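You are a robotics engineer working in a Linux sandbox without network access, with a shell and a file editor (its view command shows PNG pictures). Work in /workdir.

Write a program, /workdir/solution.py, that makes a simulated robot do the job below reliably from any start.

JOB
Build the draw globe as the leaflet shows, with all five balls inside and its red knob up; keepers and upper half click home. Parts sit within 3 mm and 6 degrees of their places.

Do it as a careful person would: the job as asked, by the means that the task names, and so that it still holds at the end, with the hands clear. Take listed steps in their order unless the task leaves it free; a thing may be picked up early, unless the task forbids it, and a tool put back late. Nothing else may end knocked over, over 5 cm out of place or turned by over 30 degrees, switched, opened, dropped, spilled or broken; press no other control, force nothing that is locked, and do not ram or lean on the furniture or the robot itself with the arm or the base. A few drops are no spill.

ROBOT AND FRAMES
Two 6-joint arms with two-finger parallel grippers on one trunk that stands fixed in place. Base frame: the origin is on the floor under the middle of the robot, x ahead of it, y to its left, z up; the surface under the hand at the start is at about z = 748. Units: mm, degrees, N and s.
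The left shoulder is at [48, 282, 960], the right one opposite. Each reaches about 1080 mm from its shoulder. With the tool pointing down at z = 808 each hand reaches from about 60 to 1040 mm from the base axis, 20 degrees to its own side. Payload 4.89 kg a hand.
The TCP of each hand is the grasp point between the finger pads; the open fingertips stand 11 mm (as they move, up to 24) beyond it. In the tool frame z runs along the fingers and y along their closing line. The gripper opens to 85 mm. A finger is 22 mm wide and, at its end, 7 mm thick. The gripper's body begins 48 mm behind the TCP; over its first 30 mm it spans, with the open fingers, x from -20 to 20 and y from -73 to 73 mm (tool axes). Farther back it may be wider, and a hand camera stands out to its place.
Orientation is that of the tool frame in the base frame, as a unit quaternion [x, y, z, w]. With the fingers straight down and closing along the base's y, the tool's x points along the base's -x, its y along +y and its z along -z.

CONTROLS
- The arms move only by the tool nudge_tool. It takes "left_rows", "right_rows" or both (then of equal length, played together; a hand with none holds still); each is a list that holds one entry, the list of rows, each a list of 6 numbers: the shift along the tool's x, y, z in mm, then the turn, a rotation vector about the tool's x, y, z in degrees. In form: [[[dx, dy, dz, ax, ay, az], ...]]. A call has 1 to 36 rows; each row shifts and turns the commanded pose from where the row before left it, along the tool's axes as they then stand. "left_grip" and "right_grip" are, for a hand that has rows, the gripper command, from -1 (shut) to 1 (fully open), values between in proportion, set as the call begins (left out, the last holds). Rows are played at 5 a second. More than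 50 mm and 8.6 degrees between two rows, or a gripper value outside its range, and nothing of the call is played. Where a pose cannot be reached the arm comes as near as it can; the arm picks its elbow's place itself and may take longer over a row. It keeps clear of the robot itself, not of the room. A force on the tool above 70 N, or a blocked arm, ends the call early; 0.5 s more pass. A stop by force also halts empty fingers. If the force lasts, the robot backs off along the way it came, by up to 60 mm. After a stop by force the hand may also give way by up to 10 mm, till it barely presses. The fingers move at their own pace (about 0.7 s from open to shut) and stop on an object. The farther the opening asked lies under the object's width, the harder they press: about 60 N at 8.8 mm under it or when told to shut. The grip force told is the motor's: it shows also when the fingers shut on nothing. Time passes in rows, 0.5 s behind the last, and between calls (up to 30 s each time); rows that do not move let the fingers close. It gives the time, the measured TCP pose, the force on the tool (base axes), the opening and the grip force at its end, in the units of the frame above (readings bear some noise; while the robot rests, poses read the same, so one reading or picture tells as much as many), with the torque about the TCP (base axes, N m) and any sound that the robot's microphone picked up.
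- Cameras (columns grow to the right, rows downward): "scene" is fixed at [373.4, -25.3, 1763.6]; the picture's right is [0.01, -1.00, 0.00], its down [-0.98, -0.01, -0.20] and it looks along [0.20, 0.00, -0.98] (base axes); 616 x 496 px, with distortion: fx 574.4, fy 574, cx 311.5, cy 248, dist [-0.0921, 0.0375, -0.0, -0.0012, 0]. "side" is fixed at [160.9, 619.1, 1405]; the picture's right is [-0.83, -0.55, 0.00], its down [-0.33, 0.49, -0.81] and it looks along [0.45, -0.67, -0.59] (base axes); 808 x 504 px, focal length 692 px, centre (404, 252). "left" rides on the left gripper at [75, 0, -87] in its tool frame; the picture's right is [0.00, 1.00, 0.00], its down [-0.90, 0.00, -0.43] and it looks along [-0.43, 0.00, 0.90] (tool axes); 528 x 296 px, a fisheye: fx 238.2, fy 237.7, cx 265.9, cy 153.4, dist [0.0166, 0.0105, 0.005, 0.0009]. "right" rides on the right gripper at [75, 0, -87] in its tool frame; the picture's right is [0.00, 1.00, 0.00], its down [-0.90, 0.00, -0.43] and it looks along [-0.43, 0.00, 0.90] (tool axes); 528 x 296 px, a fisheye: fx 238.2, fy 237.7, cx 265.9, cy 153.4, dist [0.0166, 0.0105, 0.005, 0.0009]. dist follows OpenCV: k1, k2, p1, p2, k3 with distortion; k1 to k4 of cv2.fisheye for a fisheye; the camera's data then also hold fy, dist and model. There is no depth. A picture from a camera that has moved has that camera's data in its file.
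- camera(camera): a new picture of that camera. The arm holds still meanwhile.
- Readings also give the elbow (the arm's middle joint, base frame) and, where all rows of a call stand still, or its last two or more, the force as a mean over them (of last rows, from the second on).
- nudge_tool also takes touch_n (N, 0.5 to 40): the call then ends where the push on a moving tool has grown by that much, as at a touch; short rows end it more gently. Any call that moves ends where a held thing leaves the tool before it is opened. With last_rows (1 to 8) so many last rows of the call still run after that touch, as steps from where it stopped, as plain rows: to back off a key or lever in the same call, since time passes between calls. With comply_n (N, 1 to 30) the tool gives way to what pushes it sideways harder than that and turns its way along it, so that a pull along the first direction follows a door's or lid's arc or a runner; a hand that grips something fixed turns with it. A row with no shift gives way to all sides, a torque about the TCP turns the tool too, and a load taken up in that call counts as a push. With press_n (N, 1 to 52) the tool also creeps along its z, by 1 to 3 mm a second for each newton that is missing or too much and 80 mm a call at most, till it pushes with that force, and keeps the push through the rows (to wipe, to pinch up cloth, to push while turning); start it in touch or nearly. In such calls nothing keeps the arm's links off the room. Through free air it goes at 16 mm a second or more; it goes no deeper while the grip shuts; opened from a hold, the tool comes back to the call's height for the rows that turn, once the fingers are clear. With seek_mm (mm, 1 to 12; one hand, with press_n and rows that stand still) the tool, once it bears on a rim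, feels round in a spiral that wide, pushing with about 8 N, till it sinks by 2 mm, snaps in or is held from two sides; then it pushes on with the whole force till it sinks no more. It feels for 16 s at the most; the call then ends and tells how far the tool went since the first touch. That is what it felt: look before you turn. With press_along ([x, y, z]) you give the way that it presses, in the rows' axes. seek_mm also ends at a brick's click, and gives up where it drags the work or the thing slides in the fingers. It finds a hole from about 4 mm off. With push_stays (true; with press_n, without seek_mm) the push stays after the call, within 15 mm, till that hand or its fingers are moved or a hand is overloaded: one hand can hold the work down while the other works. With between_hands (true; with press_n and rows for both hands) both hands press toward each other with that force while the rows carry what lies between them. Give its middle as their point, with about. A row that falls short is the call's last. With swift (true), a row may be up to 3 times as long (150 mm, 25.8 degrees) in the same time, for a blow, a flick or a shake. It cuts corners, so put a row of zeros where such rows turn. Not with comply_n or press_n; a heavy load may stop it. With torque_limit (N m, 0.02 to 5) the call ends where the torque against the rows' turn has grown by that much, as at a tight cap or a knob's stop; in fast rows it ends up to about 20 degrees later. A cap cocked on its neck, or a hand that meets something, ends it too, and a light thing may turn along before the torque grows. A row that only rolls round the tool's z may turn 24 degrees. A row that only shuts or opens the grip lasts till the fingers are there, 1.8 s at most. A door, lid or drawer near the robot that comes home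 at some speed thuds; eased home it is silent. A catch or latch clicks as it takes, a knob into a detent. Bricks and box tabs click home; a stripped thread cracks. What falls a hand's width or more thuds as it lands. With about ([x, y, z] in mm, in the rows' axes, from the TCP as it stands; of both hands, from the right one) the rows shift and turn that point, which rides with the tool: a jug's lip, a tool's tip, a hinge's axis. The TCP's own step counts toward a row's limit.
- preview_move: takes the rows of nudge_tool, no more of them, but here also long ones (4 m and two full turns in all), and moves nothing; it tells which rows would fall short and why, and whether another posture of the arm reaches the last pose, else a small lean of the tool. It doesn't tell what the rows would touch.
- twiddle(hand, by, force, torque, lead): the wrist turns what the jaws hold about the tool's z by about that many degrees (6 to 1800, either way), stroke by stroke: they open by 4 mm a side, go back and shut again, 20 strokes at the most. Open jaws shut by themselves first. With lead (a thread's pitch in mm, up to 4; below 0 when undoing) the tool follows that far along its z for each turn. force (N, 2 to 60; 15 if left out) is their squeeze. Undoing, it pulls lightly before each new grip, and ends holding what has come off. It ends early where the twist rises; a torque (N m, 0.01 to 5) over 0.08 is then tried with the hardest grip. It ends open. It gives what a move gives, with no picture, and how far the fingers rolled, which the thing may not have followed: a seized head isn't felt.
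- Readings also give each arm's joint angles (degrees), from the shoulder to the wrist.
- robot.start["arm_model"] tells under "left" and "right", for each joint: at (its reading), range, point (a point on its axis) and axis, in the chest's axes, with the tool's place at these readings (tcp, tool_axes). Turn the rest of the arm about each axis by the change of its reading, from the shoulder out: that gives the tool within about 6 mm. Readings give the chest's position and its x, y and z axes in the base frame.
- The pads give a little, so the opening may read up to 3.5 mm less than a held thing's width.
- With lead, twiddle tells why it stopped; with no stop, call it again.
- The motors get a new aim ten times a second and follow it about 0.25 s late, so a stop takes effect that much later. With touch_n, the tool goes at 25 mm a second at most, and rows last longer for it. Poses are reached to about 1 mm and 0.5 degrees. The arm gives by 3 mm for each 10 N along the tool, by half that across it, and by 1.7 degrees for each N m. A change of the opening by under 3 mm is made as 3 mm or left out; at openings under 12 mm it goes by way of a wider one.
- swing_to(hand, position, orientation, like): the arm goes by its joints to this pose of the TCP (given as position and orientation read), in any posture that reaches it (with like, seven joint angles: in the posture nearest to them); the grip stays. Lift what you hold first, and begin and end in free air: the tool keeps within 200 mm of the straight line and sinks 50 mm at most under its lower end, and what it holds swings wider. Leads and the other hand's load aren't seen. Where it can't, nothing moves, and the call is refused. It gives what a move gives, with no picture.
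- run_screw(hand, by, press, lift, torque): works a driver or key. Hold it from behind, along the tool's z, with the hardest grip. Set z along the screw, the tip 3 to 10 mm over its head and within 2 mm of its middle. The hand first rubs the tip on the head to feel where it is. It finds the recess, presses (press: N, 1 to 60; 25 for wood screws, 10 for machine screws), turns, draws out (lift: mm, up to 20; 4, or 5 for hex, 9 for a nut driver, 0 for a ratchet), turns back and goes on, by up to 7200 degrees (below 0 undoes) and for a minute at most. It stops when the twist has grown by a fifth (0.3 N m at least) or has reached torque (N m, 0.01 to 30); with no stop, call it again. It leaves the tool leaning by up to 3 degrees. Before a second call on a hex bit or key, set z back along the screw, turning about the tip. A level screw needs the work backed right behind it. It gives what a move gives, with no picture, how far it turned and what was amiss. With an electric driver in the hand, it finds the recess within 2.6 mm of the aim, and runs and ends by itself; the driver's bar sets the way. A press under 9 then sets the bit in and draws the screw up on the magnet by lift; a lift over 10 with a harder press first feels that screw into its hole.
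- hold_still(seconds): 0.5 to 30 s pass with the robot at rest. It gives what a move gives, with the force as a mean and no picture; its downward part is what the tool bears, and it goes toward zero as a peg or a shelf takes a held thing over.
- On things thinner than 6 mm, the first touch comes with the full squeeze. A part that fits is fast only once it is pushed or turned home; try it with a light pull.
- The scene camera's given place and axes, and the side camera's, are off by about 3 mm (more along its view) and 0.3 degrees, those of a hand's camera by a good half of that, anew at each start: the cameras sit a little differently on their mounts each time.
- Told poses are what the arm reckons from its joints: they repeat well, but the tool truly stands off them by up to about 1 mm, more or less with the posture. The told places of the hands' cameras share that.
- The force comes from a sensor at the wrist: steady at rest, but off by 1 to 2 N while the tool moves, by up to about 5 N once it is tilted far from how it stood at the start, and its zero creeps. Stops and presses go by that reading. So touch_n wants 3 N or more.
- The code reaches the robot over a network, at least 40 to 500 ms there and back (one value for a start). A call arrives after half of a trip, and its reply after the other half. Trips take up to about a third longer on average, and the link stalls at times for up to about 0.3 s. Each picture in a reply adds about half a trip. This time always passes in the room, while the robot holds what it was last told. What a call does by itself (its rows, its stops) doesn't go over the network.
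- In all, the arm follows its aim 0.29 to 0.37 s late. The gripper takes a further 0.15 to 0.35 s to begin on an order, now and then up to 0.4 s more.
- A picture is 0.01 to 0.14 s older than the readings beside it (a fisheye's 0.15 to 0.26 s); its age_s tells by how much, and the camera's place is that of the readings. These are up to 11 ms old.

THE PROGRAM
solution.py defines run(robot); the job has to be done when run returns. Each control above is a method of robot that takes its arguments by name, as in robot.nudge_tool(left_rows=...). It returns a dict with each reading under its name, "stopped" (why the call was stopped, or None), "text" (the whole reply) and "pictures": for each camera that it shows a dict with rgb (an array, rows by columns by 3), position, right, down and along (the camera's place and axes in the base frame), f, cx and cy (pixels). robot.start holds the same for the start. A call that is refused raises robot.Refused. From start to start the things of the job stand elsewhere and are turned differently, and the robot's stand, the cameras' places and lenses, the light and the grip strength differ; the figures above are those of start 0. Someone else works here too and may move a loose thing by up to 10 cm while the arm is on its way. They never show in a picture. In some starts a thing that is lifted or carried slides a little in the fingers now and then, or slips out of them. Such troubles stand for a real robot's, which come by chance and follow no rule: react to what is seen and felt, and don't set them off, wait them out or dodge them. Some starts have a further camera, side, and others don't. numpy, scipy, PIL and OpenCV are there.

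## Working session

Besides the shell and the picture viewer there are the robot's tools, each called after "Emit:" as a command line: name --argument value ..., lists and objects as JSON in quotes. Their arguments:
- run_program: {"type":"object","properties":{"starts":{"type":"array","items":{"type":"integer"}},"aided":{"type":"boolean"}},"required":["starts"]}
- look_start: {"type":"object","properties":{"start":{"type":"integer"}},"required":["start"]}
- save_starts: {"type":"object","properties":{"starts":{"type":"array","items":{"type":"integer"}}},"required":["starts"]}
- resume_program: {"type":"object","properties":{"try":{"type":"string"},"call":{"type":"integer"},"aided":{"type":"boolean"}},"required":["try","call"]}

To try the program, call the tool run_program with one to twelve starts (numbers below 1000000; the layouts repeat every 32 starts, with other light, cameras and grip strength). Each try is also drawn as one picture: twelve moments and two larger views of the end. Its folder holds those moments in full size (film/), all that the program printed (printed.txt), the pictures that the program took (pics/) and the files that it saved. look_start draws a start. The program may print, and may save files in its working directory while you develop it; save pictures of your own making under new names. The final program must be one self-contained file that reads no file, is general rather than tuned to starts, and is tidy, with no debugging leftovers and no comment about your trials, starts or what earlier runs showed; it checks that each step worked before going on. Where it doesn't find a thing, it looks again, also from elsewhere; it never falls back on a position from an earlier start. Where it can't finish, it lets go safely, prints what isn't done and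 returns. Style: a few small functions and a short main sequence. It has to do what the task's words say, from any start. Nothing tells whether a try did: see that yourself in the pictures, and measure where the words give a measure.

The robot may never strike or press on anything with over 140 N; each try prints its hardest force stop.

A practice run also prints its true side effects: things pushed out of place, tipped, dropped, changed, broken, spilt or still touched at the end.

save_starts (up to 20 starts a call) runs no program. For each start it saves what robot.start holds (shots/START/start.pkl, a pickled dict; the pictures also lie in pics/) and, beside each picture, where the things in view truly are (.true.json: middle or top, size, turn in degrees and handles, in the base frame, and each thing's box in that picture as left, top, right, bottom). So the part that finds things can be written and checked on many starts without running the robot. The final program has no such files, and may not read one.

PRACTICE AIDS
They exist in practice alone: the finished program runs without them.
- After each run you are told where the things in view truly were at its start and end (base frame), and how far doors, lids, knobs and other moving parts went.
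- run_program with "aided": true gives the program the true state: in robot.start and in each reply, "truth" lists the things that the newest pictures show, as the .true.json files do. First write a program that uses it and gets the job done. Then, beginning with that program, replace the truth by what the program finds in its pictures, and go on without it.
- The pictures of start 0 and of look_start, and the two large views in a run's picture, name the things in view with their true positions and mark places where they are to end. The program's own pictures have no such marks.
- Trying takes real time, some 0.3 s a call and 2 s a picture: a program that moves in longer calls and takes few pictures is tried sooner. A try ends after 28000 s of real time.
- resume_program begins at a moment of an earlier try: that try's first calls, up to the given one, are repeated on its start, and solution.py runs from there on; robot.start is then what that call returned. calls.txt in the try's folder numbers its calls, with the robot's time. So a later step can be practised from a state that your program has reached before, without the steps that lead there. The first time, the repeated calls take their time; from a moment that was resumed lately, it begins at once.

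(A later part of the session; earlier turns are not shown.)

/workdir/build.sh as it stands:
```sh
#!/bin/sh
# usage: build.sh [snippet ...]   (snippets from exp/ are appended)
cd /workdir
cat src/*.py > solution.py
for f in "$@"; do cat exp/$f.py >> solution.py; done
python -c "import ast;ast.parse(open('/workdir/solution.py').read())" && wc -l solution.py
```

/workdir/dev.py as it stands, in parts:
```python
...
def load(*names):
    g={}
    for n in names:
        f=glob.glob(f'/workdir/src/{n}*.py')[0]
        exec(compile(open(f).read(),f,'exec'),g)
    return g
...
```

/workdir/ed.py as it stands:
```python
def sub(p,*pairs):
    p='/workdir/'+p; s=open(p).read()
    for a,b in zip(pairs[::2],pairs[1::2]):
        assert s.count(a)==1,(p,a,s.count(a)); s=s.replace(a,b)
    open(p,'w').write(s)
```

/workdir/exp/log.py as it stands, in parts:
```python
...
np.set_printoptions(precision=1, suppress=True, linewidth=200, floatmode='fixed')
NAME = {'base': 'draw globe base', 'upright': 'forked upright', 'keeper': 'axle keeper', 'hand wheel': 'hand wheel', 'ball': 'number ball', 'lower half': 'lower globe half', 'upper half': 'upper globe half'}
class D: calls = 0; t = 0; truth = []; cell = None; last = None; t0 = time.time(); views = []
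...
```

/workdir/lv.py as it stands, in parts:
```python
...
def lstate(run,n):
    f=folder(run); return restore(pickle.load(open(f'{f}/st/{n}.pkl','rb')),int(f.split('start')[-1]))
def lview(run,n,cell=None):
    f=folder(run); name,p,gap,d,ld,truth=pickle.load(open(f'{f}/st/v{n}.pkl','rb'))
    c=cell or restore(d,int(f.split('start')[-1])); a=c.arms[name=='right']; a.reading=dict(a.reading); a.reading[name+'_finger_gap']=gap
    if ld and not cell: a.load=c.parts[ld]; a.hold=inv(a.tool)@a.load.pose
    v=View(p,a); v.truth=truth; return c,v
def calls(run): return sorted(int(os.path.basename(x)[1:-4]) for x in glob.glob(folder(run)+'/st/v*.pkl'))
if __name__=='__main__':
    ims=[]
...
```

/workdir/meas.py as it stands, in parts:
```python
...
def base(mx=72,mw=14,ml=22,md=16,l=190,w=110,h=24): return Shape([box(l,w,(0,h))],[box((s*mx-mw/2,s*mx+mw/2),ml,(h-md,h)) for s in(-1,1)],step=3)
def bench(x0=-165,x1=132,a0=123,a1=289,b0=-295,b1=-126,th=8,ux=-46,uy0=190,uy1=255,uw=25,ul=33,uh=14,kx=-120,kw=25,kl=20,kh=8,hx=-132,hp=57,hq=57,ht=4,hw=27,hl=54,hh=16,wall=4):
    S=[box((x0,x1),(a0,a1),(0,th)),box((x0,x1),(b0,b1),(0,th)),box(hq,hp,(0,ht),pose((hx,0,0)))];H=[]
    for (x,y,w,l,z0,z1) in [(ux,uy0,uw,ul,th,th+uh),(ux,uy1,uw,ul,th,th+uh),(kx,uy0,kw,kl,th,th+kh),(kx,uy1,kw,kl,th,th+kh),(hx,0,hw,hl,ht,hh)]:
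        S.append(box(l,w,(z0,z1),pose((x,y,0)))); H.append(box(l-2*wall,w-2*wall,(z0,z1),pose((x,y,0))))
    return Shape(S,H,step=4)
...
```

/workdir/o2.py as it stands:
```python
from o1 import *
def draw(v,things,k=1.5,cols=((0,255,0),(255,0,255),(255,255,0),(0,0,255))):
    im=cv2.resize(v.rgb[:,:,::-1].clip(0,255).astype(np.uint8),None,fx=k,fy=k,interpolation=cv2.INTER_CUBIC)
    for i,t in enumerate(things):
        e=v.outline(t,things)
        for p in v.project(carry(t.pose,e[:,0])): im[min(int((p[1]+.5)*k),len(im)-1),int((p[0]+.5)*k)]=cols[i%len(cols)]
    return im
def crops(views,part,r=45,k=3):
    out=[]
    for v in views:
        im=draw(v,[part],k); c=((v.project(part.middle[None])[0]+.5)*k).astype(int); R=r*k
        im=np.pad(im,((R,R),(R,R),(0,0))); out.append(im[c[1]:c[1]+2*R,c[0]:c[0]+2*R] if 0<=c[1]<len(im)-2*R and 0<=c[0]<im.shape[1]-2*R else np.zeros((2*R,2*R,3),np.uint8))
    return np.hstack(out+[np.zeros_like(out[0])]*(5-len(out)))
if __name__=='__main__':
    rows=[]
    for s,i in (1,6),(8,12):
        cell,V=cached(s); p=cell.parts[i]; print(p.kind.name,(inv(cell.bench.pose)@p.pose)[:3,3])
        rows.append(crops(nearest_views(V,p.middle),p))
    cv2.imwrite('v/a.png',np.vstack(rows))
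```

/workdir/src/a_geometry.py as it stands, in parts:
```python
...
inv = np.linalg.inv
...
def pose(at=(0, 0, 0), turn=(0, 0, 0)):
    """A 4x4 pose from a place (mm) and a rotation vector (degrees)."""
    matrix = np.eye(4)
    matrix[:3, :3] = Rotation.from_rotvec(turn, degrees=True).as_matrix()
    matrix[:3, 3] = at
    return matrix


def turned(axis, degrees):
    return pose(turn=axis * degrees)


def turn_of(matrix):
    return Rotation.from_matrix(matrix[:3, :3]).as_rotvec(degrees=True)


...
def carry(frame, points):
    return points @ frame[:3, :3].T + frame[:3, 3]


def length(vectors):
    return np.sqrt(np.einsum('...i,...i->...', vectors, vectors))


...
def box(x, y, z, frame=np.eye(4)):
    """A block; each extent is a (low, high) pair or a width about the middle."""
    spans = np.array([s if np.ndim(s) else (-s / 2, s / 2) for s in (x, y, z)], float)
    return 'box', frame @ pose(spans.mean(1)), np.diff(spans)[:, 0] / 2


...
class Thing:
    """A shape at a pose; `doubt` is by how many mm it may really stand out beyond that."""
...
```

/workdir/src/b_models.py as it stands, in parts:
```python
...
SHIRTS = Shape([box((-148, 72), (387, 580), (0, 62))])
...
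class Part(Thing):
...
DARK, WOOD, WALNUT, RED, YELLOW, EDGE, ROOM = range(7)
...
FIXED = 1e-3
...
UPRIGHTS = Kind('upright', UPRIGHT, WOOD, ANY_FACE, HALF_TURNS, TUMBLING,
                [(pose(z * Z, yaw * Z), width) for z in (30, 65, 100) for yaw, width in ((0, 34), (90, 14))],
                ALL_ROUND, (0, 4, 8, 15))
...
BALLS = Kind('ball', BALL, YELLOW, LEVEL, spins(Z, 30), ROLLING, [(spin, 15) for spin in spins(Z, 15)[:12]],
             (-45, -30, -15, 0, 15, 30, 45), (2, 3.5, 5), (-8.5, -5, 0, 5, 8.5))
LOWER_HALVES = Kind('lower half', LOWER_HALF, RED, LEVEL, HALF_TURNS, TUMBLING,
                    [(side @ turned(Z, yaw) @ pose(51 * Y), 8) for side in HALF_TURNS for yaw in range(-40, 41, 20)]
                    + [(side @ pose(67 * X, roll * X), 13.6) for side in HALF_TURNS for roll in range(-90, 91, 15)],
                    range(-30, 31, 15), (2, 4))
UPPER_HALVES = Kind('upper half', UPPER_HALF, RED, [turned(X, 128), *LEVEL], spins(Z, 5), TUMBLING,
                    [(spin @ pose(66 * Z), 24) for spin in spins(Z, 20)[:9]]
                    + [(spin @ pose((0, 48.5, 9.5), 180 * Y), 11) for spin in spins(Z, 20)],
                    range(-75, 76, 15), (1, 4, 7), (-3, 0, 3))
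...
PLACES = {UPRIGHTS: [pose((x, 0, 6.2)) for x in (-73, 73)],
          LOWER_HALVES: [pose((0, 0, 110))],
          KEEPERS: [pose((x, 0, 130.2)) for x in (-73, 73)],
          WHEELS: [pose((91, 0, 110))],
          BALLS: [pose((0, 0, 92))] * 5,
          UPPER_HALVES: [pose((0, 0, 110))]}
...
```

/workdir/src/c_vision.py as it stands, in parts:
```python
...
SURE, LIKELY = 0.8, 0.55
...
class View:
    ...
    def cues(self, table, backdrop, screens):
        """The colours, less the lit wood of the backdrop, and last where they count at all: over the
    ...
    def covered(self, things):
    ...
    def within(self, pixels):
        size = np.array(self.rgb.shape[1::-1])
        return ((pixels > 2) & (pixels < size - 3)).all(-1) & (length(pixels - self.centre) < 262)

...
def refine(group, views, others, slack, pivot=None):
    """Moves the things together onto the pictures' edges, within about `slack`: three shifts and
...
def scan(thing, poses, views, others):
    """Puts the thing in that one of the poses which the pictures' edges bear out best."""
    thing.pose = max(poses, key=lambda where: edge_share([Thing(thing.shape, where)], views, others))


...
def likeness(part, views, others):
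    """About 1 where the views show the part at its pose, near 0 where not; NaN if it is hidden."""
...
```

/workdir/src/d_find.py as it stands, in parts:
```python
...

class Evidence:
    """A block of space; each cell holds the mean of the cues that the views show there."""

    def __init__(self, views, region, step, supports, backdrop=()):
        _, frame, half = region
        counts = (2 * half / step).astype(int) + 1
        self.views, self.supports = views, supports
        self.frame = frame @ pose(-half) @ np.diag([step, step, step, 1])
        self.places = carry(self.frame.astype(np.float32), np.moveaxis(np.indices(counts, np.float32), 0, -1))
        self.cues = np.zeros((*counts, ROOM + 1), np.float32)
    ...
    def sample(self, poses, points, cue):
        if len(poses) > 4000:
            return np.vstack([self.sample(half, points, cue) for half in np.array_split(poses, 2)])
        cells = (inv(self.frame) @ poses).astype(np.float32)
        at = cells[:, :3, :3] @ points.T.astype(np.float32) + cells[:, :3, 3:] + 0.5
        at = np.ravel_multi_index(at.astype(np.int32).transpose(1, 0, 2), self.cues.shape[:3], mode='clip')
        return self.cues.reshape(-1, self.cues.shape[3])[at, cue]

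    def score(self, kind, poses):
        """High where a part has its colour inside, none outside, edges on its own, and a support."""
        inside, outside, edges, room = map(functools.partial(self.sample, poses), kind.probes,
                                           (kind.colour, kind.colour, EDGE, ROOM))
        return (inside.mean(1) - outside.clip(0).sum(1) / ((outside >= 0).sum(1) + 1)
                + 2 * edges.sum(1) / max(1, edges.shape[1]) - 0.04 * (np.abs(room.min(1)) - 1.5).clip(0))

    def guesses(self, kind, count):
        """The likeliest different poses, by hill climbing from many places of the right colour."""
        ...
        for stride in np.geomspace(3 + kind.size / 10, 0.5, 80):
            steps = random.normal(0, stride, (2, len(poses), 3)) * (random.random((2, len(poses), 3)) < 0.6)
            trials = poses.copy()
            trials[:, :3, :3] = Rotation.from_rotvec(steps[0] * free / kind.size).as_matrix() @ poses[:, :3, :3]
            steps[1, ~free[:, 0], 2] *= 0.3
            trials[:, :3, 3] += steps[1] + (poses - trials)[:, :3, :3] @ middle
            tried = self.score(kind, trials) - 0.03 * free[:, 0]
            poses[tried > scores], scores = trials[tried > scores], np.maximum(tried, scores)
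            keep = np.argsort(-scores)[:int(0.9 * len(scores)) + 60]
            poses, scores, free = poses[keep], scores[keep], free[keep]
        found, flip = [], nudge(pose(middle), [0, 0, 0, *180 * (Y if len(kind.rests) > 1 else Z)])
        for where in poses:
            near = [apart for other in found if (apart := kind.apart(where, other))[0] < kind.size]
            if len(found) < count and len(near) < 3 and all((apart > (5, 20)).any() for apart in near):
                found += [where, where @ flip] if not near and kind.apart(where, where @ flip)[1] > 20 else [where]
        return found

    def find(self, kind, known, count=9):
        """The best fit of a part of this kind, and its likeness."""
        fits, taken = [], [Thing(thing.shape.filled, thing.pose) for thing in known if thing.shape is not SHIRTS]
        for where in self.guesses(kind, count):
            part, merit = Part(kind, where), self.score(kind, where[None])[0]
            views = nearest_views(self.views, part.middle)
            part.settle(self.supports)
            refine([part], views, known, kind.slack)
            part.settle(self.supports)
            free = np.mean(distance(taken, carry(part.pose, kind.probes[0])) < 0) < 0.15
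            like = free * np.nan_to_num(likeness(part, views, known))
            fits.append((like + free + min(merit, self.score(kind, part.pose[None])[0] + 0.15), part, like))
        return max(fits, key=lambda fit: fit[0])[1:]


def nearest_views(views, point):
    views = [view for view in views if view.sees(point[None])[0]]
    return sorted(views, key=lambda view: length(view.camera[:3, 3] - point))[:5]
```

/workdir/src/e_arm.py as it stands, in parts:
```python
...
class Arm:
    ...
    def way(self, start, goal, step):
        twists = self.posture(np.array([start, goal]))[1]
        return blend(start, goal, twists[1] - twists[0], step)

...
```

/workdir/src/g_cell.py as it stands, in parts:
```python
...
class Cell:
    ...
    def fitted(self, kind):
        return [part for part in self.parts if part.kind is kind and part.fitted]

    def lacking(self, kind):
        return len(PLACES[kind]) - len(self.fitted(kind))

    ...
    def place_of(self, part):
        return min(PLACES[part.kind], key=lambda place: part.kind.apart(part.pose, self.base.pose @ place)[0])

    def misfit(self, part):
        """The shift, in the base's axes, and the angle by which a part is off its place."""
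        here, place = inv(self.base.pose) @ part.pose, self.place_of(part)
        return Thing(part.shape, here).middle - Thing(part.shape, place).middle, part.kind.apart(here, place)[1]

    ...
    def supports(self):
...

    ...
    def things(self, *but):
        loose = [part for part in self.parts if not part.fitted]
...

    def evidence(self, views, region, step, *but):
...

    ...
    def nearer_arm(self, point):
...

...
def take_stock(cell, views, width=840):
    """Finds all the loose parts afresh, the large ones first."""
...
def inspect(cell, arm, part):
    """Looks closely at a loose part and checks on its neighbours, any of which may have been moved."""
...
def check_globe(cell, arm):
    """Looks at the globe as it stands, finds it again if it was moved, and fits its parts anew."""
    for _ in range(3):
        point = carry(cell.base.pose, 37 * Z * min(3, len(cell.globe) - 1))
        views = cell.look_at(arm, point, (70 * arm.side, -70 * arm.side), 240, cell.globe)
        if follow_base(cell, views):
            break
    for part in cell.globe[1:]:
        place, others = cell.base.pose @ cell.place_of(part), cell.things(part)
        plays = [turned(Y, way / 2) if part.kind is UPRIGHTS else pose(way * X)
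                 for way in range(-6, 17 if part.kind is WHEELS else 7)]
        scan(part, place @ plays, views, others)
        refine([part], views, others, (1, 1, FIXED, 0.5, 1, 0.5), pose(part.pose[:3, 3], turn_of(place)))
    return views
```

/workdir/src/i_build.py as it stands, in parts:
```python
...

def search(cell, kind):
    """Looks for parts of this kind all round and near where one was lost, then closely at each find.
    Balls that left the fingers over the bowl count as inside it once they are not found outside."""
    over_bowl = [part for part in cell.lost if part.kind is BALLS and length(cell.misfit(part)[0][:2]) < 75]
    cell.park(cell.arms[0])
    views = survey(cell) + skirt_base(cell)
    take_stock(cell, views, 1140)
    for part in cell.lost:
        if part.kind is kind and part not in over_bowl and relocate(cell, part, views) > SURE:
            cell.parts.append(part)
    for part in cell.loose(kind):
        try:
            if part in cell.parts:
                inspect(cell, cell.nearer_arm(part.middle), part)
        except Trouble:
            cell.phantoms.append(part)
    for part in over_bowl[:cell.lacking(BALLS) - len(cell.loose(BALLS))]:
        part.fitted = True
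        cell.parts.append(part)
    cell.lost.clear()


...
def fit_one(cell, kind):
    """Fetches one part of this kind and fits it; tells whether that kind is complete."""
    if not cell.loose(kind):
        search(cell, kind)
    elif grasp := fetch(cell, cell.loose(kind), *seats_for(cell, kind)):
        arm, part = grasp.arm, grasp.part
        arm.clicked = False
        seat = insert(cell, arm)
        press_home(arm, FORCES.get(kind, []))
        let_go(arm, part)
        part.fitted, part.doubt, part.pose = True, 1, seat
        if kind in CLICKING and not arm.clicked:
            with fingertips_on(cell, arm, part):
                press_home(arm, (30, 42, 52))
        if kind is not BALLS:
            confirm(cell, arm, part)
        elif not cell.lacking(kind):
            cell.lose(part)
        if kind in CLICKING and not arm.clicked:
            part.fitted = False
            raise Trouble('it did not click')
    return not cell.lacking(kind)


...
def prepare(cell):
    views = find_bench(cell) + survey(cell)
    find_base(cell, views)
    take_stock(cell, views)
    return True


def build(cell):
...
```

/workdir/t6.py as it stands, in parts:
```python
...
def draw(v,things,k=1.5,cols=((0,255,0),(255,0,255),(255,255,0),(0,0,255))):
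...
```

```bash
cd /workdir; ./build.sh; cat > fu.py <<'E'
from lv import *
run='038_start1017'; C=calls(run)
cell=lstate(run,42); V=[lview(run,n,cell)[1] for n in C if n<=42]
B=inv(cell.bench.pose); cell.parts=[p for p in cell.parts if p.fitted or p.kind in (UPPER_HALVES,LOWER_HALVES)]
T=[Part(UPRIGHTS,pose((619.2,131,748),-81*Z)),Part(UPRIGHTS,pose((614.2,224,748),152*Z))]
ev=cell.evidence(V,box((-216,220),840,(-7.5,135),cell.bench.pose),3)
for t in T:
    pr=[ev.sample(t.pose[None],p,c)[0] for p,c in zip(UPRIGHTS.probes,(WOOD,WOOD,EDGE,ROOM))]
    print(carry(B,t.middle).round(),'score',ev.score(UPRIGHTS,t.pose[None]).round(2).tolist(),'in %.2f out %.2f edge %.2f'%(pr[0].mean(),pr[1].clip(0).mean(),pr[2].mean()),'like',round(likeness(t,nearest_views(V,t.middle),cell.things()),2))
G=ev.guesses(UPRIGHTS,9)
print([(*carry(B,Part(UPRIGHTS,g_).middle).round().astype(int).tolist(),round(float(g_[2,2]),1),round(float(s),2)) for g_,s in zip(G,ev.score(UPRIGHTS,np.array(G)))])
ims=[]
for v in nearest_views(V,T[0].middle)[:3]:
    c=v.cues(cell.table,[t for t in cell.things(cell.table) if t.shape is not SHIRTS],[])
    ims+=[draw(v,T,1),cv2.cvtColor((c[...,WOOD]*255).astype(np.uint8),cv2.COLOR_GRAY2BGR)]
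cv2.imwrite('v/a.png',np.vstack([np.hstack(ims[i:i+2]) for i in range(0,len(ims),2)]))
E
python fu.py
```

```text
1813 solution.py
[-70. 154.  67.] score [0.35] in 0.53 out 0.35 edge 0.11 like 0.76
[-75. 247.  67.] score [0.28] in 0.67 out 0.40 edge 0.05 like 0.69
[(-201, -96, 20, 0.0, 0.52), (-201, -96, 20, -0.0, 0.38), (-200, -102, 19, 0.0, 0.5), (-201, -234, 18, 0.0, 0.44), (-201, -234, 18, -0.0, 0.33), (-204, 85, 56, 1.0, 0.38), (-204, 85, 56, -1.0, 0.23), (-204, 79, 61, 1.0, 0.38), (-201, 363, 18, 0.0, 0.38), (-201, 363, 18, -0.0, 0.07)]
```

View /workdir/v/a.png

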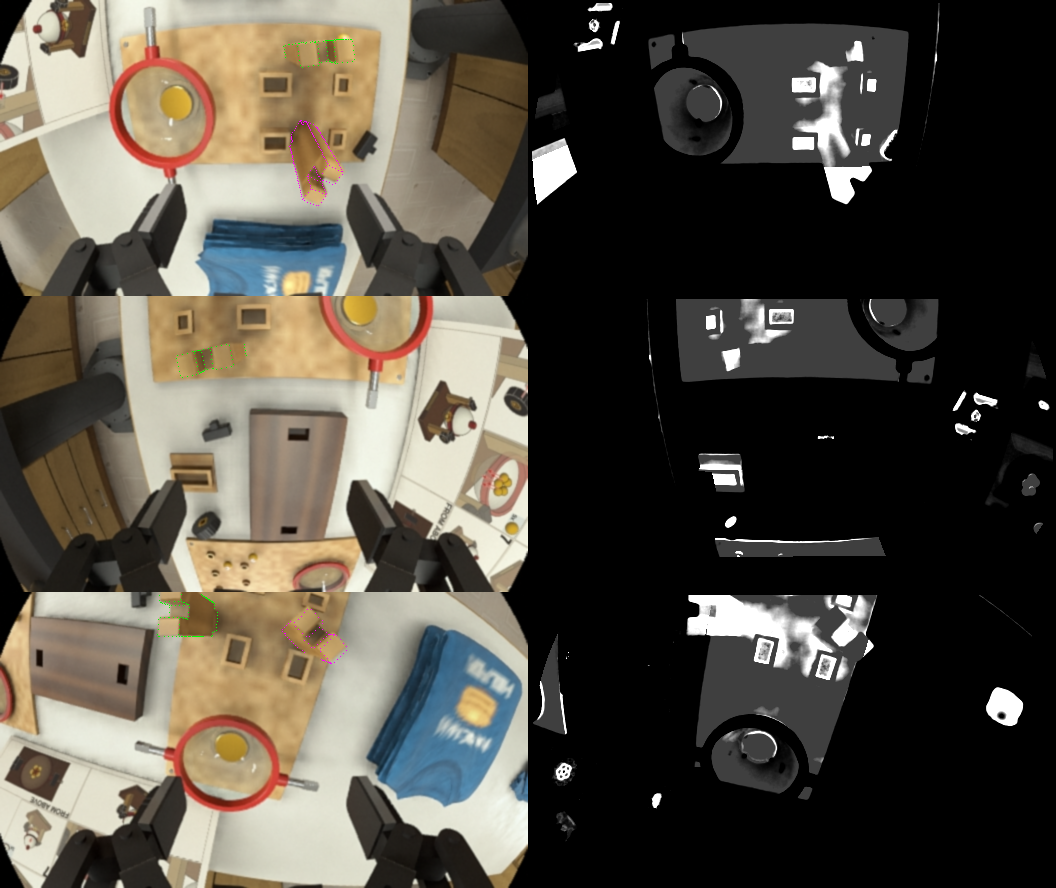

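```bash
cd /workdir; python - <<'E'
import glob,os,pickle
out=[]
for f in sorted(glob.glob('/workdir/runs/*/st')):
    S=sorted(int(os.path.basename(x)[:-4]) for x in glob.glob(f+'/[0-9]*.pkl'))
    V=sorted(int(os.path.basename(x)[1:-4]) for x in glob.glob(f+'/v*.pkl'))
    if S and V and V[0]<10:
        T=pickle.load(open(f'{f}/v{V[5]}.pkl','rb'))[5]
        out.append(f"{f.split('/')[-2]}:{S[0]}:{len(T)}")
print(len(out),' '.join(out))
E
cat dev.py; sed -n 1,200p src_v2/c_vision.py | diff - <(sed -n 1,200p src/c_vision.py) | head -40; diff src_v2/d_find.py src/d_find.py
```

```text
88 017_start5:40:16 018_start0:40:16 018_start17:40:16 018_start21:40:16 018_start5:40:16 018_start7:40:16 018_start9:40:16 019_start0:40:16 019_start1:40:16 019_start14:40:16 019_start24:40:16 019_start7:40:16 019_start9:40:16 020_start35:63:16 020_start38:40:16 020_start40:40:16 020_start42:40:16 020_start43:40:16 020_start44:40:16 020_start45:40:16 020_start47:40:16 020_start56:40:16 021_start34:40:16 021_start36:40:16 021_start45:40:16 021_start48:40:16 021_start50:40:16 021_start51:40:16 021_start52:63:16 021_start54:40:16 021_start55:40:16 022_start57:40:16 022_start58:40:16 022_start59:40:16 022_start60:65:16 022_start61:40:16 022_start62:40:16 022_start63:40:16 022_start66:40:16 022_start82:40:16 024_start100:40:16 024_start101:40:16 024_start104:40:16 024_start105:40:16 024_start109:64:16 024_start112:40:16 024_start121:40:16 024_start96:40:16 024_start97:40:16 025_start102:40:16 025_start103:40:16 025_start106:40:16 025_start107:40:16 025_start108:40:16 025_start110:40:16 025_start111:40:16 025_start113:40:16 025_start99:63:16 026_start114:40:16 026_start115:40:16 026_start116:63:16 026_start118:40:16 026_start119:40:16 026_start120:40:16 026_start122:40:16 026_start123:40:16 026_start98:40:16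 034_start1017:40:16 034_start1021:40:16 034_start1032:40:16 034_start1034:40:16 035_start1021:40:16 035_start1032:40:16 035_start1034:40:16 035_start131:70:16 035_start142:40:16 036_start1021:40:16 036_start1032:40:16 036_start131:63:16 038_start1017:42:16 038_start1021:42:16 038_start1032:42:16 038_start1034:42:16 038_start131:75:16 038_start142:42:16 038_start150:42:16 038_start153:42:16 038_start156:84:16
import json,glob,os,cv2,numpy as np
def load(*names):
    g={}
    for n in names:
        f=glob.glob(f'/workdir/src/{n}*.py')[0]
        exec(compile(open(f).read(),f,'exec'),g)
    return g
def pic(path):
    p=json.load(open(path[:-4]+'.json')); p['rgb']=cv2.imread(path)[:,:,::-1].copy()
    for k in('position','right','down','along'): p[k]=np.array(p[k])
    return p
72,73c72,74
<     def cues(self, backdrop):
<         """The colours, less the lit wood of the backdrop, and last where they count at all."""
---
>     def cues(self, table, backdrop, screens):
>         """The colours, less the lit wood of the backdrop, and last where they count at all: over the
>         table, and not behind the hand or the screens."""
77c78,79
<         return cues * (self.within(everywhere) & ~self.covered([Thing(self.hand, self.tool)]))[..., None]
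---
>         hidden = self.covered([Thing(self.hand, self.tool), *screens])
>         return cues * (self.within(everywhere) & self.covered([table]) & ~hidden)[..., None]
199,200d200
<                     key=pads_shown)
<     for spreads in (3, 2, 2), (1.5, 1, 1, 0.7, 0.7):
14a15
>         screens = [thing for thing in supports if thing.shape in (UPRIGHT, KEEPER, WHEEL)]
16c17
<             cues, to_camera = view.cues(backdrop), inv(view.camera).astype(np.float32)
---
>             cues, to_camera = view.cues(supports[0], backdrop, screens), inv(view.camera).astype(np.float32)
```

```bash
cd /workdir; cat > bs.py <<'E'
"""bs.py OUT k n [filter]: stock benchmark over logged surveys (share k of n)"""
from lv import *
import re
def cases():
    out,seen=[],set()
    for f in sorted(glob.glob('/workdir/runs/*/log.txt'))[::-1]:
        run=f.split('/')[-2]; last=0; C=calls(run)
        for line in open(f):
            m=re.match(r'\[(\d+) ',line)
            if not m: continue
            n=int(m[1])
            if '== ' in line and os.path.exists(f'/workdir/runs/{run}/st/{n}.pkl'): last=n
            if '  stock' in line and C:
                if last==0:
                    s=int(run.split('start')[-1])
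                    if s not in seen or run=='038_start1017': out.append((run,0,n))
                    seen.add(s)
                else: out.append((run,last,n))
    return out
def setup(run,a,b):
    C=[n for n in calls(run) if a<n<=b]
    cell=lstate(run,a) if a else lview(run,min(n for n in calls(run) if n>b))[0]
    if not a: cell.parts=cell.parts[:1]
    V=[lview(run,n,cell)[1] for n in C]
    T=[]
    for v in V[::-1]:
        for t in v.truth:
            if not any(u['name']==t['name'] and length(np.array(u['centre'])-t['centre'])<6 for u in T): T.append(t)
    bt=[t for t in T if t['name']=='draw globe base']
    off=(cell.base.middle-bt[0]['centre'])*(1,1,0) if bt else None
    cell.parts=[p for p in cell.parts if p.fitted]
    loose=[]
    for kind in PLACES:
        L=[t for t in T if t['name']==NAME[kind.name] and t['centre'][2]>730 and off is not None
           and all(length(t['centre']+off-p.middle)>(45 if kind in (BALLS,LOWER_HALVES,UPPER_HALVES) else 15) for p in cell.fitted(kind))]
        loose+=[(kind,t['centre']+off,t) for t in L[:cell.lacking(kind)]]
    return cell,V,loose
def boxmid(p):
    q=carry(p.pose,p.shape.points); return (q.min(0)+q.max(0))/2
def judge(cell,V,loose):
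    parts=[p for p in cell.parts if not p.fitted]; out=[]
    for kind,c,t in loose:
        P=[p for p in parts if p.kind is kind]; p=min(P,key=lambda p:length(boxmid(p)-c),default=None)
        d=length((boxmid(p)-c)*(1,1,kind not in (LOWER_HALVES,UPPER_HALVES))) if p else 1e3
        if d<25: parts.remove(p)
        if d>6: out.append(f"{'OFF' if d<25 else 'MISS'}-{kind.name[:3]}{carry(inv(cell.bench.pose),c).round().astype(int).tolist()}".replace(' ',''))
    return out+[f"PH-{p.kind.name[:3]}{carry(inv(cell.bench.pose),p.middle).round().astype(int).tolist()}".replace(' ','') for p in parts]
if __name__=='__main__':
    K=cases(); K=[c for c in K if len(sys.argv)<5 or re.search(sys.argv[4],f'{c[0]}:{c[1]}')]
    with open(sys.argv[1],'a') as f:
        for run,a,b in K[int(sys.argv[2])::int(sys.argv[3])]:
            try: cell,V,loose=setup(run,a,b)
            except Exception as e: print(run,a,'SKIP',repr(e)[:50],file=f,flush=True); continue
            t=time.time(); take_stock(cell,V,1140 if a else 840)
            print(f'{run}:{a}',len(loose),f'{time.time()-t:.0f}s',*judge(cell,V,loose),file=f,flush=True)
E
python - <<'E'
from bs import *
K=cases(); print(len(K),sum(a==0 for _,a,_ in K))
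import collections
print(collections.Counter(r for r,a,_ in K if a))
E
```

```text
190 71
Counter({'038_start1017': 17, '021_start34': 10, '024_start96': 9, '035_start142': 8, '037_start142': 7, '018_start9': 5, '038_start142': 2, '038_start1034': 2, '026_start123': 2, '026_start114': 2, '019_start7': 2, '038_start156': 1, '038_start153': 1, '038_start150': 1, '038_start131': 1, '038_start1032': 1, '038_start1021': 1, '035_start131': 1, '035_start1034': 1, '035_start1032': 1, '035_start1021': 1, '034_start1034': 1, '034_start1032': 1, '034_start1021': 1, '034_start1017': 1, '026_start98': 1, '026_start122': 1, '026_start120': 1, '026_start119': 1, '026_start118': 1, '026_start116': 1, '026_start115': 1, '025_start99': 1, '025_start113': 1, '025_start111': 1, '025_start110': 1, '025_start108': 1, '025_start107': 1, '025_start106': 1, '025_start103': 1, '025_start102': 1, '024_start97': 1, '024_start121': 1, '024_start112': 1, '024_start109': 1, '024_start105': 1, '024_start104': 1, '024_start101': 1, '024_start100': 1, '022_start82': 1, '022_start66': 1, '022_start63': 1, '022_start62': 1, '022_start61': 1, '022_start60': 1, '022_start59': 1, '022_start58': 1, '021_start55': 1, '021_start54': 1, '021_start52': 1, '021_start51': 1, '021_start48': 1, '021_start45': 1, '018_start0': 1})
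```

```bash
cd /workdir; sed -i "s#f'/workdir/src/{n}\*.py'#f'/workdir/{os.environ.get(\"SRC\",\"src\")}/{n}*.py'#" dev.py; grep glob.glob dev.py
python - <<'E'
from ed import sub
sub('src/c_vision.py','''    def cues(self, table, backdrop, screens):
        """The colours, less the lit wood of the backdrop, and last where they count at all: over the
        table, and not behind the hand or the screens."""''','''    def cues(self, backdrop, screens):
        """The colours, less the lit wood of the backdrop, and last where they count at all: not behind
        the hand or the screens."""''',
'''        hidden = self.covered([Thing(self.hand, self.tool), *screens])
        return cues * (self.within(everywhere) & self.covered([table]) & ~hidden)[..., None]
''','''        return cues * (self.within(everywhere) & ~self.covered([Thing(self.hand, self.tool), *screens]))[..., None]
''')
sub('src/d_find.py','view.cues(supports[0], backdrop, screens)','view.cues(backdrop, screens)')
E
rm -rf src_a; cp -r src src_a; rm -f /tmp/bs_a.txt
(SRC=src_a python bs.py /tmp/bs_a.txt 0 2 & SRC=src_a python bs.py /tmp/bs_a.txt 1 2; wait) 2>&1 | tail -5
```

```text
        f=glob.glob(f'/workdir/{os.environ.get("SRC","src")}/{n}*.py')[0]
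Still running in the background as job /tmp/bash_jobs.1000/aab324f22b07 (pid 8113).
```

```bash
cd /workdir; cat > rl.py <<'E'
import pickle,sys,glob,numpy as np,re
np.set_printoptions(precision=1,suppress=True,linewidth=200)
for f in sorted(glob.glob('/workdir/runs/0[2-9]*/log.txt')):
    d=f[:-8]; L=open(f).read()
    if '== upper half' not in L: continue
    n0=int(re.search(r'\[(\d+) \d+s\] == upper half',L)[1])
    C=sorted(n for n in (int(x.split('/v')[-1][:-4]) for x in glob.glob(d+'/st/v*.pkl')) if n>n0)
    seq=[];B=None
    for n in C:
        T=pickle.load(open(f'{d}/st/v{n}.pkl','rb'))[5]
        B=([t for t in T if t['name']=='draw globe base'] or [B])[0]
        if not B: continue
        a=np.radians(B['yaw']); R=np.array([[np.cos(a),np.sin(a),0],[-np.sin(a),np.cos(a),0],[0,0,1]]); o=np.array([*B['centre'][:2],740])
        low=[t for t in T if t['name']=='lower globe half']; balls=[R@(t['centre']-o) for t in T if t['name']=='number ball']; balls=[b for b in balls if np.hypot(*b[:2])<40]
        if low:
            s=f"t{low[0]['tilt']}"
            if not seq or seq[-1][0]!=s: seq.append([s,''])
            if len(balls)==5: seq[-1][1]=f"({np.mean(balls,0)[1]-(R@(low[0]['centre']-o))[1]:.1f})"
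    print(d.split('/')[-1].replace('_start','_'),''.join(a+b for a,b in seq),'L'*len(re.findall('== lead upper',L)),end='; ')
E
python rl.py
```

```text
020_35 t0(-0.9)t1(-0.1)t0(-0.4) ; 020_38 t0(-1.1)t2(-0.7) ; 020_40 t0(0.6) ; 020_42 t1(-1.6) ; 020_43 t0(1.7)t1(1.7) L; 020_44 t7(5.2)t1(-2.6) ; 020_47 t5(-4.0)t1(-0.6) ; 020_56 t0(-0.0) ; 021_34 t0(-0.2)t1(-0.8)t0(-1.0)t1(-1.0) ; 021_45 t0(0.2)t1(-0.4)t0(-1.2) ; 021_48 t3(4.4)t0(1.4) ; 021_51 t0(0.4) ; 021_52 t1(1.0)t0(1.6)t1(-1.0) ; 021_54 t8(1.2)t2(2.8) ; 021_55 t0(0.2) ; 022_58 t8(7.0)t1(-0.2) ; 022_59 t0(-1.2)t1(-1.6) ; 022_60 t7(-5.8)t1(-1.2) ; 022_61 t0(0.6) ; 022_62 t1(1.0)t0(-0.6) ; 022_63 t0(0.6) ; 022_66 t1(-0.4)t0(1.2)t1(-0.4) ; 022_82 t0(-1.8)t1(-2.0)t2(-1.6) ; 024_100 t0(-1.5)t1(-0.7) ; 024_101 t3(-6.4)t2(-1.0) ; 024_104 t1(1.4)t0(0.8) ; 024_105 t0(1.4)t2(0.2)t0(-0.8)t1(-1.4) L; 024_109 t0(-0.8) ; 024_112 t3(4.4)t1(0.2) ; 024_121 t1(-0.2)t0(0.6) ; 024_97 t0(0.4)t1(0.6) ; 025_102 t0(-0.4) ; 025_103 t0(1.6) ; 025_106 t0(2.4)t1(1.8) ; 025_107 t1(-2.4)t0(-2.4)t1(-1.6) ; 025_108 t10(10.2)t1(0.0)t0(0.6)t2(-0.4) LL; 025_110 t0(-1.5) L; 025_111 t9(-5.8)t0(-0.8) ; 025_113 t0(-1.3) L; 025_99 t0(2.1) ; 026_114 t0(-0.6) ; 026_115 t3(5.1)t0(0.6) ; 026_116 t1(-1.0)t0(-1.0) ; 026_118 t8(5.6)t0(0.8)t1(0.8) L; 026_119 t0(1.0) ; 026_120 t0(-1.0) ; 026_122 t7(3.2)t2(-0.6) ; 026_123 t0(0.8)t1(0.8) ; 026_98 t1(2.4)t3(1.6) ; 027_98 t1(2.2) ; 034_1017 t0(-1.2) ; 034_1021 t1(2.7)t3(1.8)t0(2.7) ; 034_1032 t0(-0.8)t2(-0.4)t1(-0.2)t0(1.2) L; 034_1034 t1(2.0)t3(2.0)t0(2.2)t3(2.5) L; 035_1021 t0(0.5)t1(-0.4) ; 035_1032 t1(1.0)t2(0.4)t1(0.2) L; 035_1034 t0(-0.1)t1(-0.9)t2(-0.9) L; 035_131 t0(0.6) ; 037_142 t0(0.0)t1(0.7) L; 038_1021 t0(0.8)t1(-0.8)t0(-0.8) L; 038_1032 t0(0.2)t2(-0.6) ; 038_1034 t0(-2.9)t4(-2.1) L; 038_131 t0(0.4)t1(-1.0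) L; 038_142 t0(-1.8) ; 038_150 t9(7.6)t0(-1.0) ; 038_153 t0(-0.6)t1(0.8) ; 038_156 t5(-1.6)t3(-1.8)t2(-1.6) L; 
```

```bash
cd /workdir; cat > rl2.py <<'E'
"""roll of the finished globe: measured (old / with a scan) against truth"""
from lv import *
def roll(cell,p):
    e=inv(cell.base.pose@PLACES[LOWER_HALVES][0])@p.pose; return np.degrees(np.arctan2(-e[1,2],e[2,2]))
for run in sys.argv[1:]:
    C=calls(run)[-2:]; cell=lview(run,C[-1])[0]; V=[lview(run,n,cell)[1] for n in C]
    T={t['name']:t for v in V for t in v.truth}; b=T['draw globe base']; u=T['upper globe half']
    out=[]
    for new in 0,1:
        for part in cell.fitted(UPPER_HALVES):
            place, others = cell.base.pose @ cell.place_of(part), cell.things(part)
            scan(part, place @ [pose(w*X) for w in range(-6,7)], V, others)
            if new: scan(part, part.pose @ [turned(X,a) for a in range(-8,9)], V, others)
            refine([part], V, others, (1, 1, FIXED, 0.5+1.5*new, 1, 0.5), pose(part.pose[:3, 3], turn_of(place)))
            out.append(f'roll {roll(cell,part):.1f} off {cell.misfit(part)[0][:2].round(1)}')
    print(run,'true tilt',u['tilt'],(turned(Z,-b['yaw'])[:3,:3]@(np.array(u['centre'])-b['centre']))[:2].round(1),'|',*out)
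E
python rl2.py 038_start1034 034_start1034 038_start156 038_start1032 035_start1034 026_start98 038_start150 038_start142 038_start131 038_start1021
```

```text
038_start1034 true tilt 4 [ 0.9 -3. ] | roll 1.8 off [ 0.5 -1. ] roll 3.5 off [ 0.3 -1.1]
034_start1034 true tilt 3 [-0.9  2. ] | roll -1.8 off [-1.6  0.8] roll -3.4 off [-1.6  0.8]
038_start156 true tilt 2 [-1. -1.] | roll 1.5 off [-0.6  0.9] roll 1.8 off [-0.6  0.9]
038_start1032 true tilt 2 [-1. -1.] | roll 1.4 off [-0.6  0.1] roll 1.8 off [-0.6  0.1]
035_start1034 true tilt 2 [-0.1 -2. ] | roll 1.2 off [-0.1 -0.6] roll 1.7 off [-0.2 -0.5]
026_start98 true tilt 3 [-2.  3.] | roll -2.7 off [-1.8  1.5] roll -3.5 off [-1.8  1.4]
038_start150 true tilt 0 [0. 0.] | roll -0.1 off [0.1 0.3] roll -0.1 off [0.1 0.3]
038_start142 true tilt 0 [-0.1 -1. ] | roll 0.4 off [-0.1 -1. ] roll 0.4 off [-0.1 -1. ]
038_start131 true tilt 1 [0. 0.] | roll 0.9 off [0.2 0.3] roll 1.2 off [0.2 0.4]
038_start1021 true tilt 0 [-1.1 -0.9] | roll 0.1 off [-0.8  0.4] roll 0.2 off [-0.8  0.4]
```

```bash
cd /workdir; python - <<'E'
from ed import sub
sub('src/g_cell.py','''        scan(part, place @ plays, views, others)
        refine([part], views, others, (1, 1, FIXED, 0.5, 1, 0.5), pose(part.pose[:3, 3], turn_of(place)))
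''','''        scan(part, place @ plays, views, others)
        if part.kind is UPPER_HALVES:
            scan(part, part.pose @ [turned(X, roll) for roll in np.arange(-10, 10.1, 0.5)], views, others)
        refine([part], views, others, (1, 1, FIXED, 0.5, 1, 0.5), pose(part.pose[:3, 3], turn_of(place)))
''')
sub('src/d_find.py','''            keep = np.argsort(-scores)[:int(0.9 * len(scores)) + 60]
''','''            keep = np.argsort(-uncrowded(scores, poses[:, :3] @ [*middle, 1]))[:int(0.9 * len(scores)) + 60]
''',
'''class Evidence:
''','''def uncrowded(scores, places):
    """The scores, each lowered by how many better ones lie in the same patch of ground."""
    patches = places[:, :2] // 60 @ (1, 1000)
    order = np.lexsort((-scores, patches))
    ranks = np.arange(len(order)) - np.searchsorted(patches[order], patches[order])
    return scores - 0.06 * np.log1p(ranks[np.argsort(order)])


class Evidence:
''',
'''        """The best fit of a part of this kind, and its likeness."""
''','''        """The best fit of a part of this kind, and its likeness; more guesses are tried till one is sure."""
''',
'''        for where in self.guesses(kind, count):
''','''        for where in self.guesses(kind, 4 * count):
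            if len(fits) >= count and max(fits, key=lambda fit: fit[0])[2] > SURE:
                break
''')
E
cat /tmp/bs_a.txt | wc -l; awk 'NF>3' /tmp/bs_a.txt | cut -c1-200
```

```text
64
038_start156:392 1 11s PH-bal[26,0,55]
038_start150:321 1 10s PH-bal[-13,5,51]
038_start1017:178 10 37s OFF-kee[-102,57,8] PH-bal[-97,-189,15]
038_start1017:385 7 21s PH-bal[-9,-62,124]
038_start1017:887 1 10s PH-bal[-11,-61,124]
038_start1017:1181 1 9s PH-bal[-12,-60,124]
037_start142:395 7 18s MISS-han[2,-94,22] PH-han[-200,-473,20]
037_start142:511 7 18s MISS-han[2,-94,22] PH-han[-197,-538,21]
038_start1017:126 10 40s MISS-upr[-109,78,21] OFF-kee[-102,57,8] PH-upr[-83,473,59] PH-bal[-102,-187,15]
037_start142:629 7 17s MISS-han[2,-94,22] PH-han[-202,-475,20]
038_start1017:224 10 39s OFF-upr[-109,78,21] OFF-kee[-102,57,8] PH-bal[-91,-170,15]
035_start142:427 7 18s MISS-han[2,-94,22] PH-han[-202,-474,19]
035_start142:506 7 20s MISS-han[2,-94,22] PH-han[-24,119,23]
038_start1017:737 1 9s PH-bal[-13,-61,124]
035_start142:587 7 19s MISS-han[2,-94,22] PH-han[-15,119,22]
038_start1017:1037 1 10s PH-bal[-12,-61,124]
037_start142:341 7 20s MISS-han[2,-94,22] PH-han[-15,119,23]
037_start142:447 7 16s MISS-han[2,-94,22] PH-han[-200,-545,21]
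037_start142:563 7 19s MISS-han[2,-94,22] PH-han[-201,-471,20]
037_start142:856 1 9s PH-bal[-10,-38,124]
035_start142:386 7 19s MISS-han[2,-94,22] PH-han[-22,119,23]
035_start142:547 7 21s MISS-han[2,-94,22] PH-han[-201,-482,19]
035_start142:626 7 25s MISS-han[2,-94,22] PH-han[-21,120,23]
```

```bash
cd /workdir; python - <<'E'
from ed import sub
sub('src/i_build.py','''def search(cell, kind):
''','''def weed_out(cell, kind):
    """Looks closely at each find of this kind, and drops those that are not borne out."""
    for part in cell.loose(kind):
        try:
            if part in cell.parts:
                inspect(cell, cell.nearer_arm(part.middle), part)
        except Trouble:
            cell.phantoms.append(part)


def search(cell, kind):
''',
'''    for part in cell.loose(kind):
        try:
            if part in cell.parts:
                inspect(cell, cell.nearer_arm(part.middle), part)
        except Trouble:
            cell.phantoms.append(part)
    for part in over_bowl''','''    weed_out(cell, kind)
    for part in over_bowl''',
'''    """Looks for parts of this kind all round and near where one was lost, then closely at each find.
    Balls that left the fingers over the bowl count as inside it once they are not found outside."""''',
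'''    """Looks for parts of this kind all round, and near where one was lost. Balls that left the
    fingers over the bowl count as inside it once they are not found outside."""''',
'''    """Fetches one part of this kind and fits it; tells whether that kind is complete."""
    if not cell.loose(kind):
''','''    """Fetches one part of this kind and fits it; tells whether that kind is complete. Both uprights
    are found before one is carried, as the other could stand in its way."""
    if len(cell.loose(kind)) < (cell.lacking(kind) if kind is UPRIGHTS else 1):
''',
'''    take_stock(cell, views)
    return True
''','''    take_stock(cell, views)
    weed_out(cell, UPRIGHTS)
    return True
''')
E
```

```text
(no output)
```

```bash
sleep 570; wc -l /tmp/bs_a.txt
```

```text
143 /tmp/bs_a.txt
```

```bash
cd /workdir; while pgrep -f bs.py >/dev/null; do sleep 5; done; cat > bsum.py <<'E'
import sys,collections,re
for f in sys.argv[1:]:
    for name,first in ('first',True),('search',False):
        L=[l.split() for l in open(f) if 'SKIP' not in l and l.split()[0].endswith(':0')==first]
        c=collections.Counter(re.sub(r'\[.*','',w) for l in L for w in l[3:])
        print(f,name,len(L),'parts',sum(int(l[1]) for l in L),'time',sum(int(l[2][:-1]) for l in L)//max(1,len(L)),dict(sorted(c.items())))
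E
python bsum.py /tmp/bs_a.txt; grep ':0 ' /tmp/bs_a.txt | awk 'NF>3' | cut -c1-200; grep -c SKIP /tmp/bs_a.txt
```

```text
/tmp/bs_a.txt first 71 parts 852 time 45 {'OFF-upr': 1}
/tmp/bs_a.txt search 119 parts 454 time 17 {'MISS-han': 14, 'MISS-upr': 1, 'OFF-han': 2, 'OFF-kee': 3, 'OFF-upr': 1, 'PH-bal': 21, 'PH-han': 14, 'PH-upr': 3}
018_start17:0 12 39s OFF-upr[-114,56,16]
0
```

```bash
cd /workdir; rm -rf src_b; cp -r src src_b; rm -f /tmp/bs_b.txt
(SRC=src_b python bs.py /tmp/bs_b.txt 0 2 & SRC=src_b python bs.py /tmp/bs_b.txt 1 2; wait) 2>&1 | tail -5; python bsum.py /tmp/bs_a.txt /tmp/bs_b.txt
```

```text
Still running in the background as job /tmp/bash_jobs.1000/ad09a9dc2d68 (pid 9034).
```

```bash
sleep 500; wc -l /tmp/bs_b.txt;  awk 'NF>3' /tmp/bs_b.txt | cut -c1-160
```

```text
103 /tmp/bs_b.txt
038_start150:321 1 16s PH-bal[-13,6,50]
038_start131:371 1 15s PH-bal[6,-66,124]
038_start1017:178 10 54s OFF-upr[-109,78,21] OFF-kee[-102,57,8] PH-bal[-89,-186,15]
038_start1017:385 7 27s PH-bal[-10,-62,124]
038_start1017:887 1 15s PH-bal[-11,-61,124]
038_start1017:1181 1 16s PH-bal[-12,-60,124]
038_start1017:126 10 52s MISS-upr[-109,78,21] MISS-kee[-102,57,8] PH-upr[-89,498,48] PH-kee[-123,66,20]
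037_start142:395 7 27s MISS-han[2,-94,22] PH-han[-201,-475,19]
037_start142:511 7 23s MISS-han[2,-94,22] PH-han[-201,-540,20]
038_start1017:224 10 56s OFF-upr[-109,78,21] MISS-kee[-102,57,8] PH-kee[-53,381,18] PH-bal[-88,-177,15]
037_start142:629 7 22s MISS-han[2,-94,22] PH-han[-201,-477,20]
035_start142:341 7 28s MISS-han[2,-94,22] PH-han[-25,119,24]
038_start1017:439 7 31s PH-bal[-87,-180,15]
038_start1017:737 1 17s PH-bal[-12,-60,124]
035_start142:427 7 23s MISS-han[2,-94,22] PH-han[-200,-490,21]
035_start142:506 7 30s MISS-han[2,-94,22] PH-han[-22,119,23]
038_start1017:1037 1 18s PH-bal[-12,-61,124]
035_start142:587 7 32s MISS-han[2,-94,22] PH-han[-3,119,25]
035_start131:405 1 18s PH-bal[89,-52,121]
037_start142:447 7 26s MISS-han[2,-94,22] PH-han[-201,-475,20]
037_start142:563 7 33s MISS-han[2,-94,22] PH-han[-201,-475,20]
037_start142:856 1 17s PH-bal[-10,-38,124]
035_start142:386 7 29s MISS-han[2,-94,22] PH-han[-12,120,24]
035_start142:467 7 28s MISS-han[2,-94,22] PH-han[-18,119,22]
035_start142:547 7 23s MISS-han[2,-94,22] PH-han[-202,-469,18]
026_start123:421 1 15s PH-bal[-18,-47,124]
035_start142:626 7 29s MISS-han[2,-94,22] PH-han[-22,119,23]
035_start1034:343 1 17s PH-bal[0,77,124]
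026_start119:432 1 15s PH-bal[-23,51,125]
026_start116:362 1 17s PH-bal[-18,50,124]
034_start1017:426 1 20s PH-bal[-19,-76,124]
026_start115:348 1 20s PH-bal[120,270,15]
026_start122:0 12 63s OFF-upr[-76,340,44]
025_start113:0 12 59s OFF-upr[-114,56,16]
025_start99:343 1 17s PH-bal[121,-238,12]
025_start111:376 1 16s PH-bal[-24,47,124]
024_start97:0 12 64s OFF-upr[-127,350,40]
024_start97:461 1 15s PH-bal[-30,46,125]
024_start96:102 10 50s PH-upr[-130,-3,25]
024_start96:136 10 46s PH-upr[-91,475,58]
```

```bash
cd /workdir; pkill -f bs.py; cp src_a/d_find.py src/d_find.py; rm -rf src_b; diff -r src_a src | grep -c '^[<>]'; ./build.sh log; echo "038_start1034 451" > resume.txt; ls runs/038_start1034/st | grep -v v | sort -n | tail -3; grep -n "" runs/038_start1034/calls.txt | sed -n '450,453p' | cut -c1-150
```

```text
29
1907 solution.py
385.pkl
405.pkl
451.pkl
450:450 1081.5 s nudge_tool
451:451 1081.7 s camera
452:452 1103.0 s nudge_tool
453:453 1104.0 s nudge_tool
```

Emit:
resume_program --try "038_start1034" --call 451 --aided true

```text
start 1034: the program ran to its end; ended at 1202 s after 44 calls; force stops 0; side effects: none; picture: runs/039_start1034/film.png
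truly, at the start (base frame, mm): draw globe base middle [708.0, -41.0, 752.0], turned 2.0 degrees; forked upright middle [594.0, 81.0, 807.0], turned -8.0 degrees; forked upright middle [570.0, 12.0, 799.0], turned -169.0 degrees; lower globe half middle [755.0, 138.0, 779.0], turned -90.0 degrees; number ball middle [847.0, -325.0, 747.0], turned 176.0 degrees; number ball middle [517.0, -332.0, 747.0], turned 140.0 degrees; number ball middle [532.0, -198.0, 755.0], turned 159.0 degrees; number ball middle [509.0, -239.0, 747.0], turned 63.0 degrees; number ball middle [618.0, -138.0, 747.0], turned 12.0 degrees; hand wheel middle [558.0, -143.0, 761.0], turned -19.0 degrees; axle keeper middle [519.0, 5.0, 748.0], turned 55.0 degrees; axle keeper middle [589.0, 245.0, 748.0], turned 41.0 degrees; upper globe half middle [728.0, -205.0, 785.0], turned -164.0 degrees; drip catcher middle [630.0, -480.0, 761.0], turned -90.0 degrees; thumb nut middle [560.0, -480.0, 756.0], turned -90.0 degrees; batter funnel middle [755.0, -515.0, 800.0], turned -90.0 degrees
truly, at the end (base frame, mm): draw globe base middle [709.0, -41.0, 752.0], turned 2.0 degrees; forked upright middle [782.0, -38.0, 805.0], turned 2.0 degrees; forked upright middle [636.0, -45.0, 805.0], turned -178.0 degrees; lower globe half middle [708.0, -40.0, 825.0], turned 2.0 degrees; number ball middle [721.0, -44.0, 813.0], turned -66.0 degrees; number ball middle [709.0, -54.0, 812.0], turned 171.0 degrees; number ball middle [715.0, -28.0, 813.0], turned 169.0 degrees; number ball middle [696.0, -46.0, 813.0], turned 87.0 degrees; number ball middle [708.0, -40.0, 820.0], turned 60.0 degrees; hand wheel middle [799.0, -38.0, 850.0], turned 2.0 degrees; axle keeper middle [636.0, -45.0, 867.0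], turned -178.0 degrees; axle keeper middle [782.0, -38.0, 867.0], turned -177.0 degrees; upper globe half middle [709.0, -43.0, 887.0], turned -148.0 degrees; thumb nut middle [560.0, -555.0, 756.0], turned -90.0 degrees; thumb nut middle [560.0, -480.0, 756.0], turned -90.0 degrees; folded blue t-shirt middle [656.0, 408.0, 791.0], turned -90.0 degrees
The draw globe is built.
```

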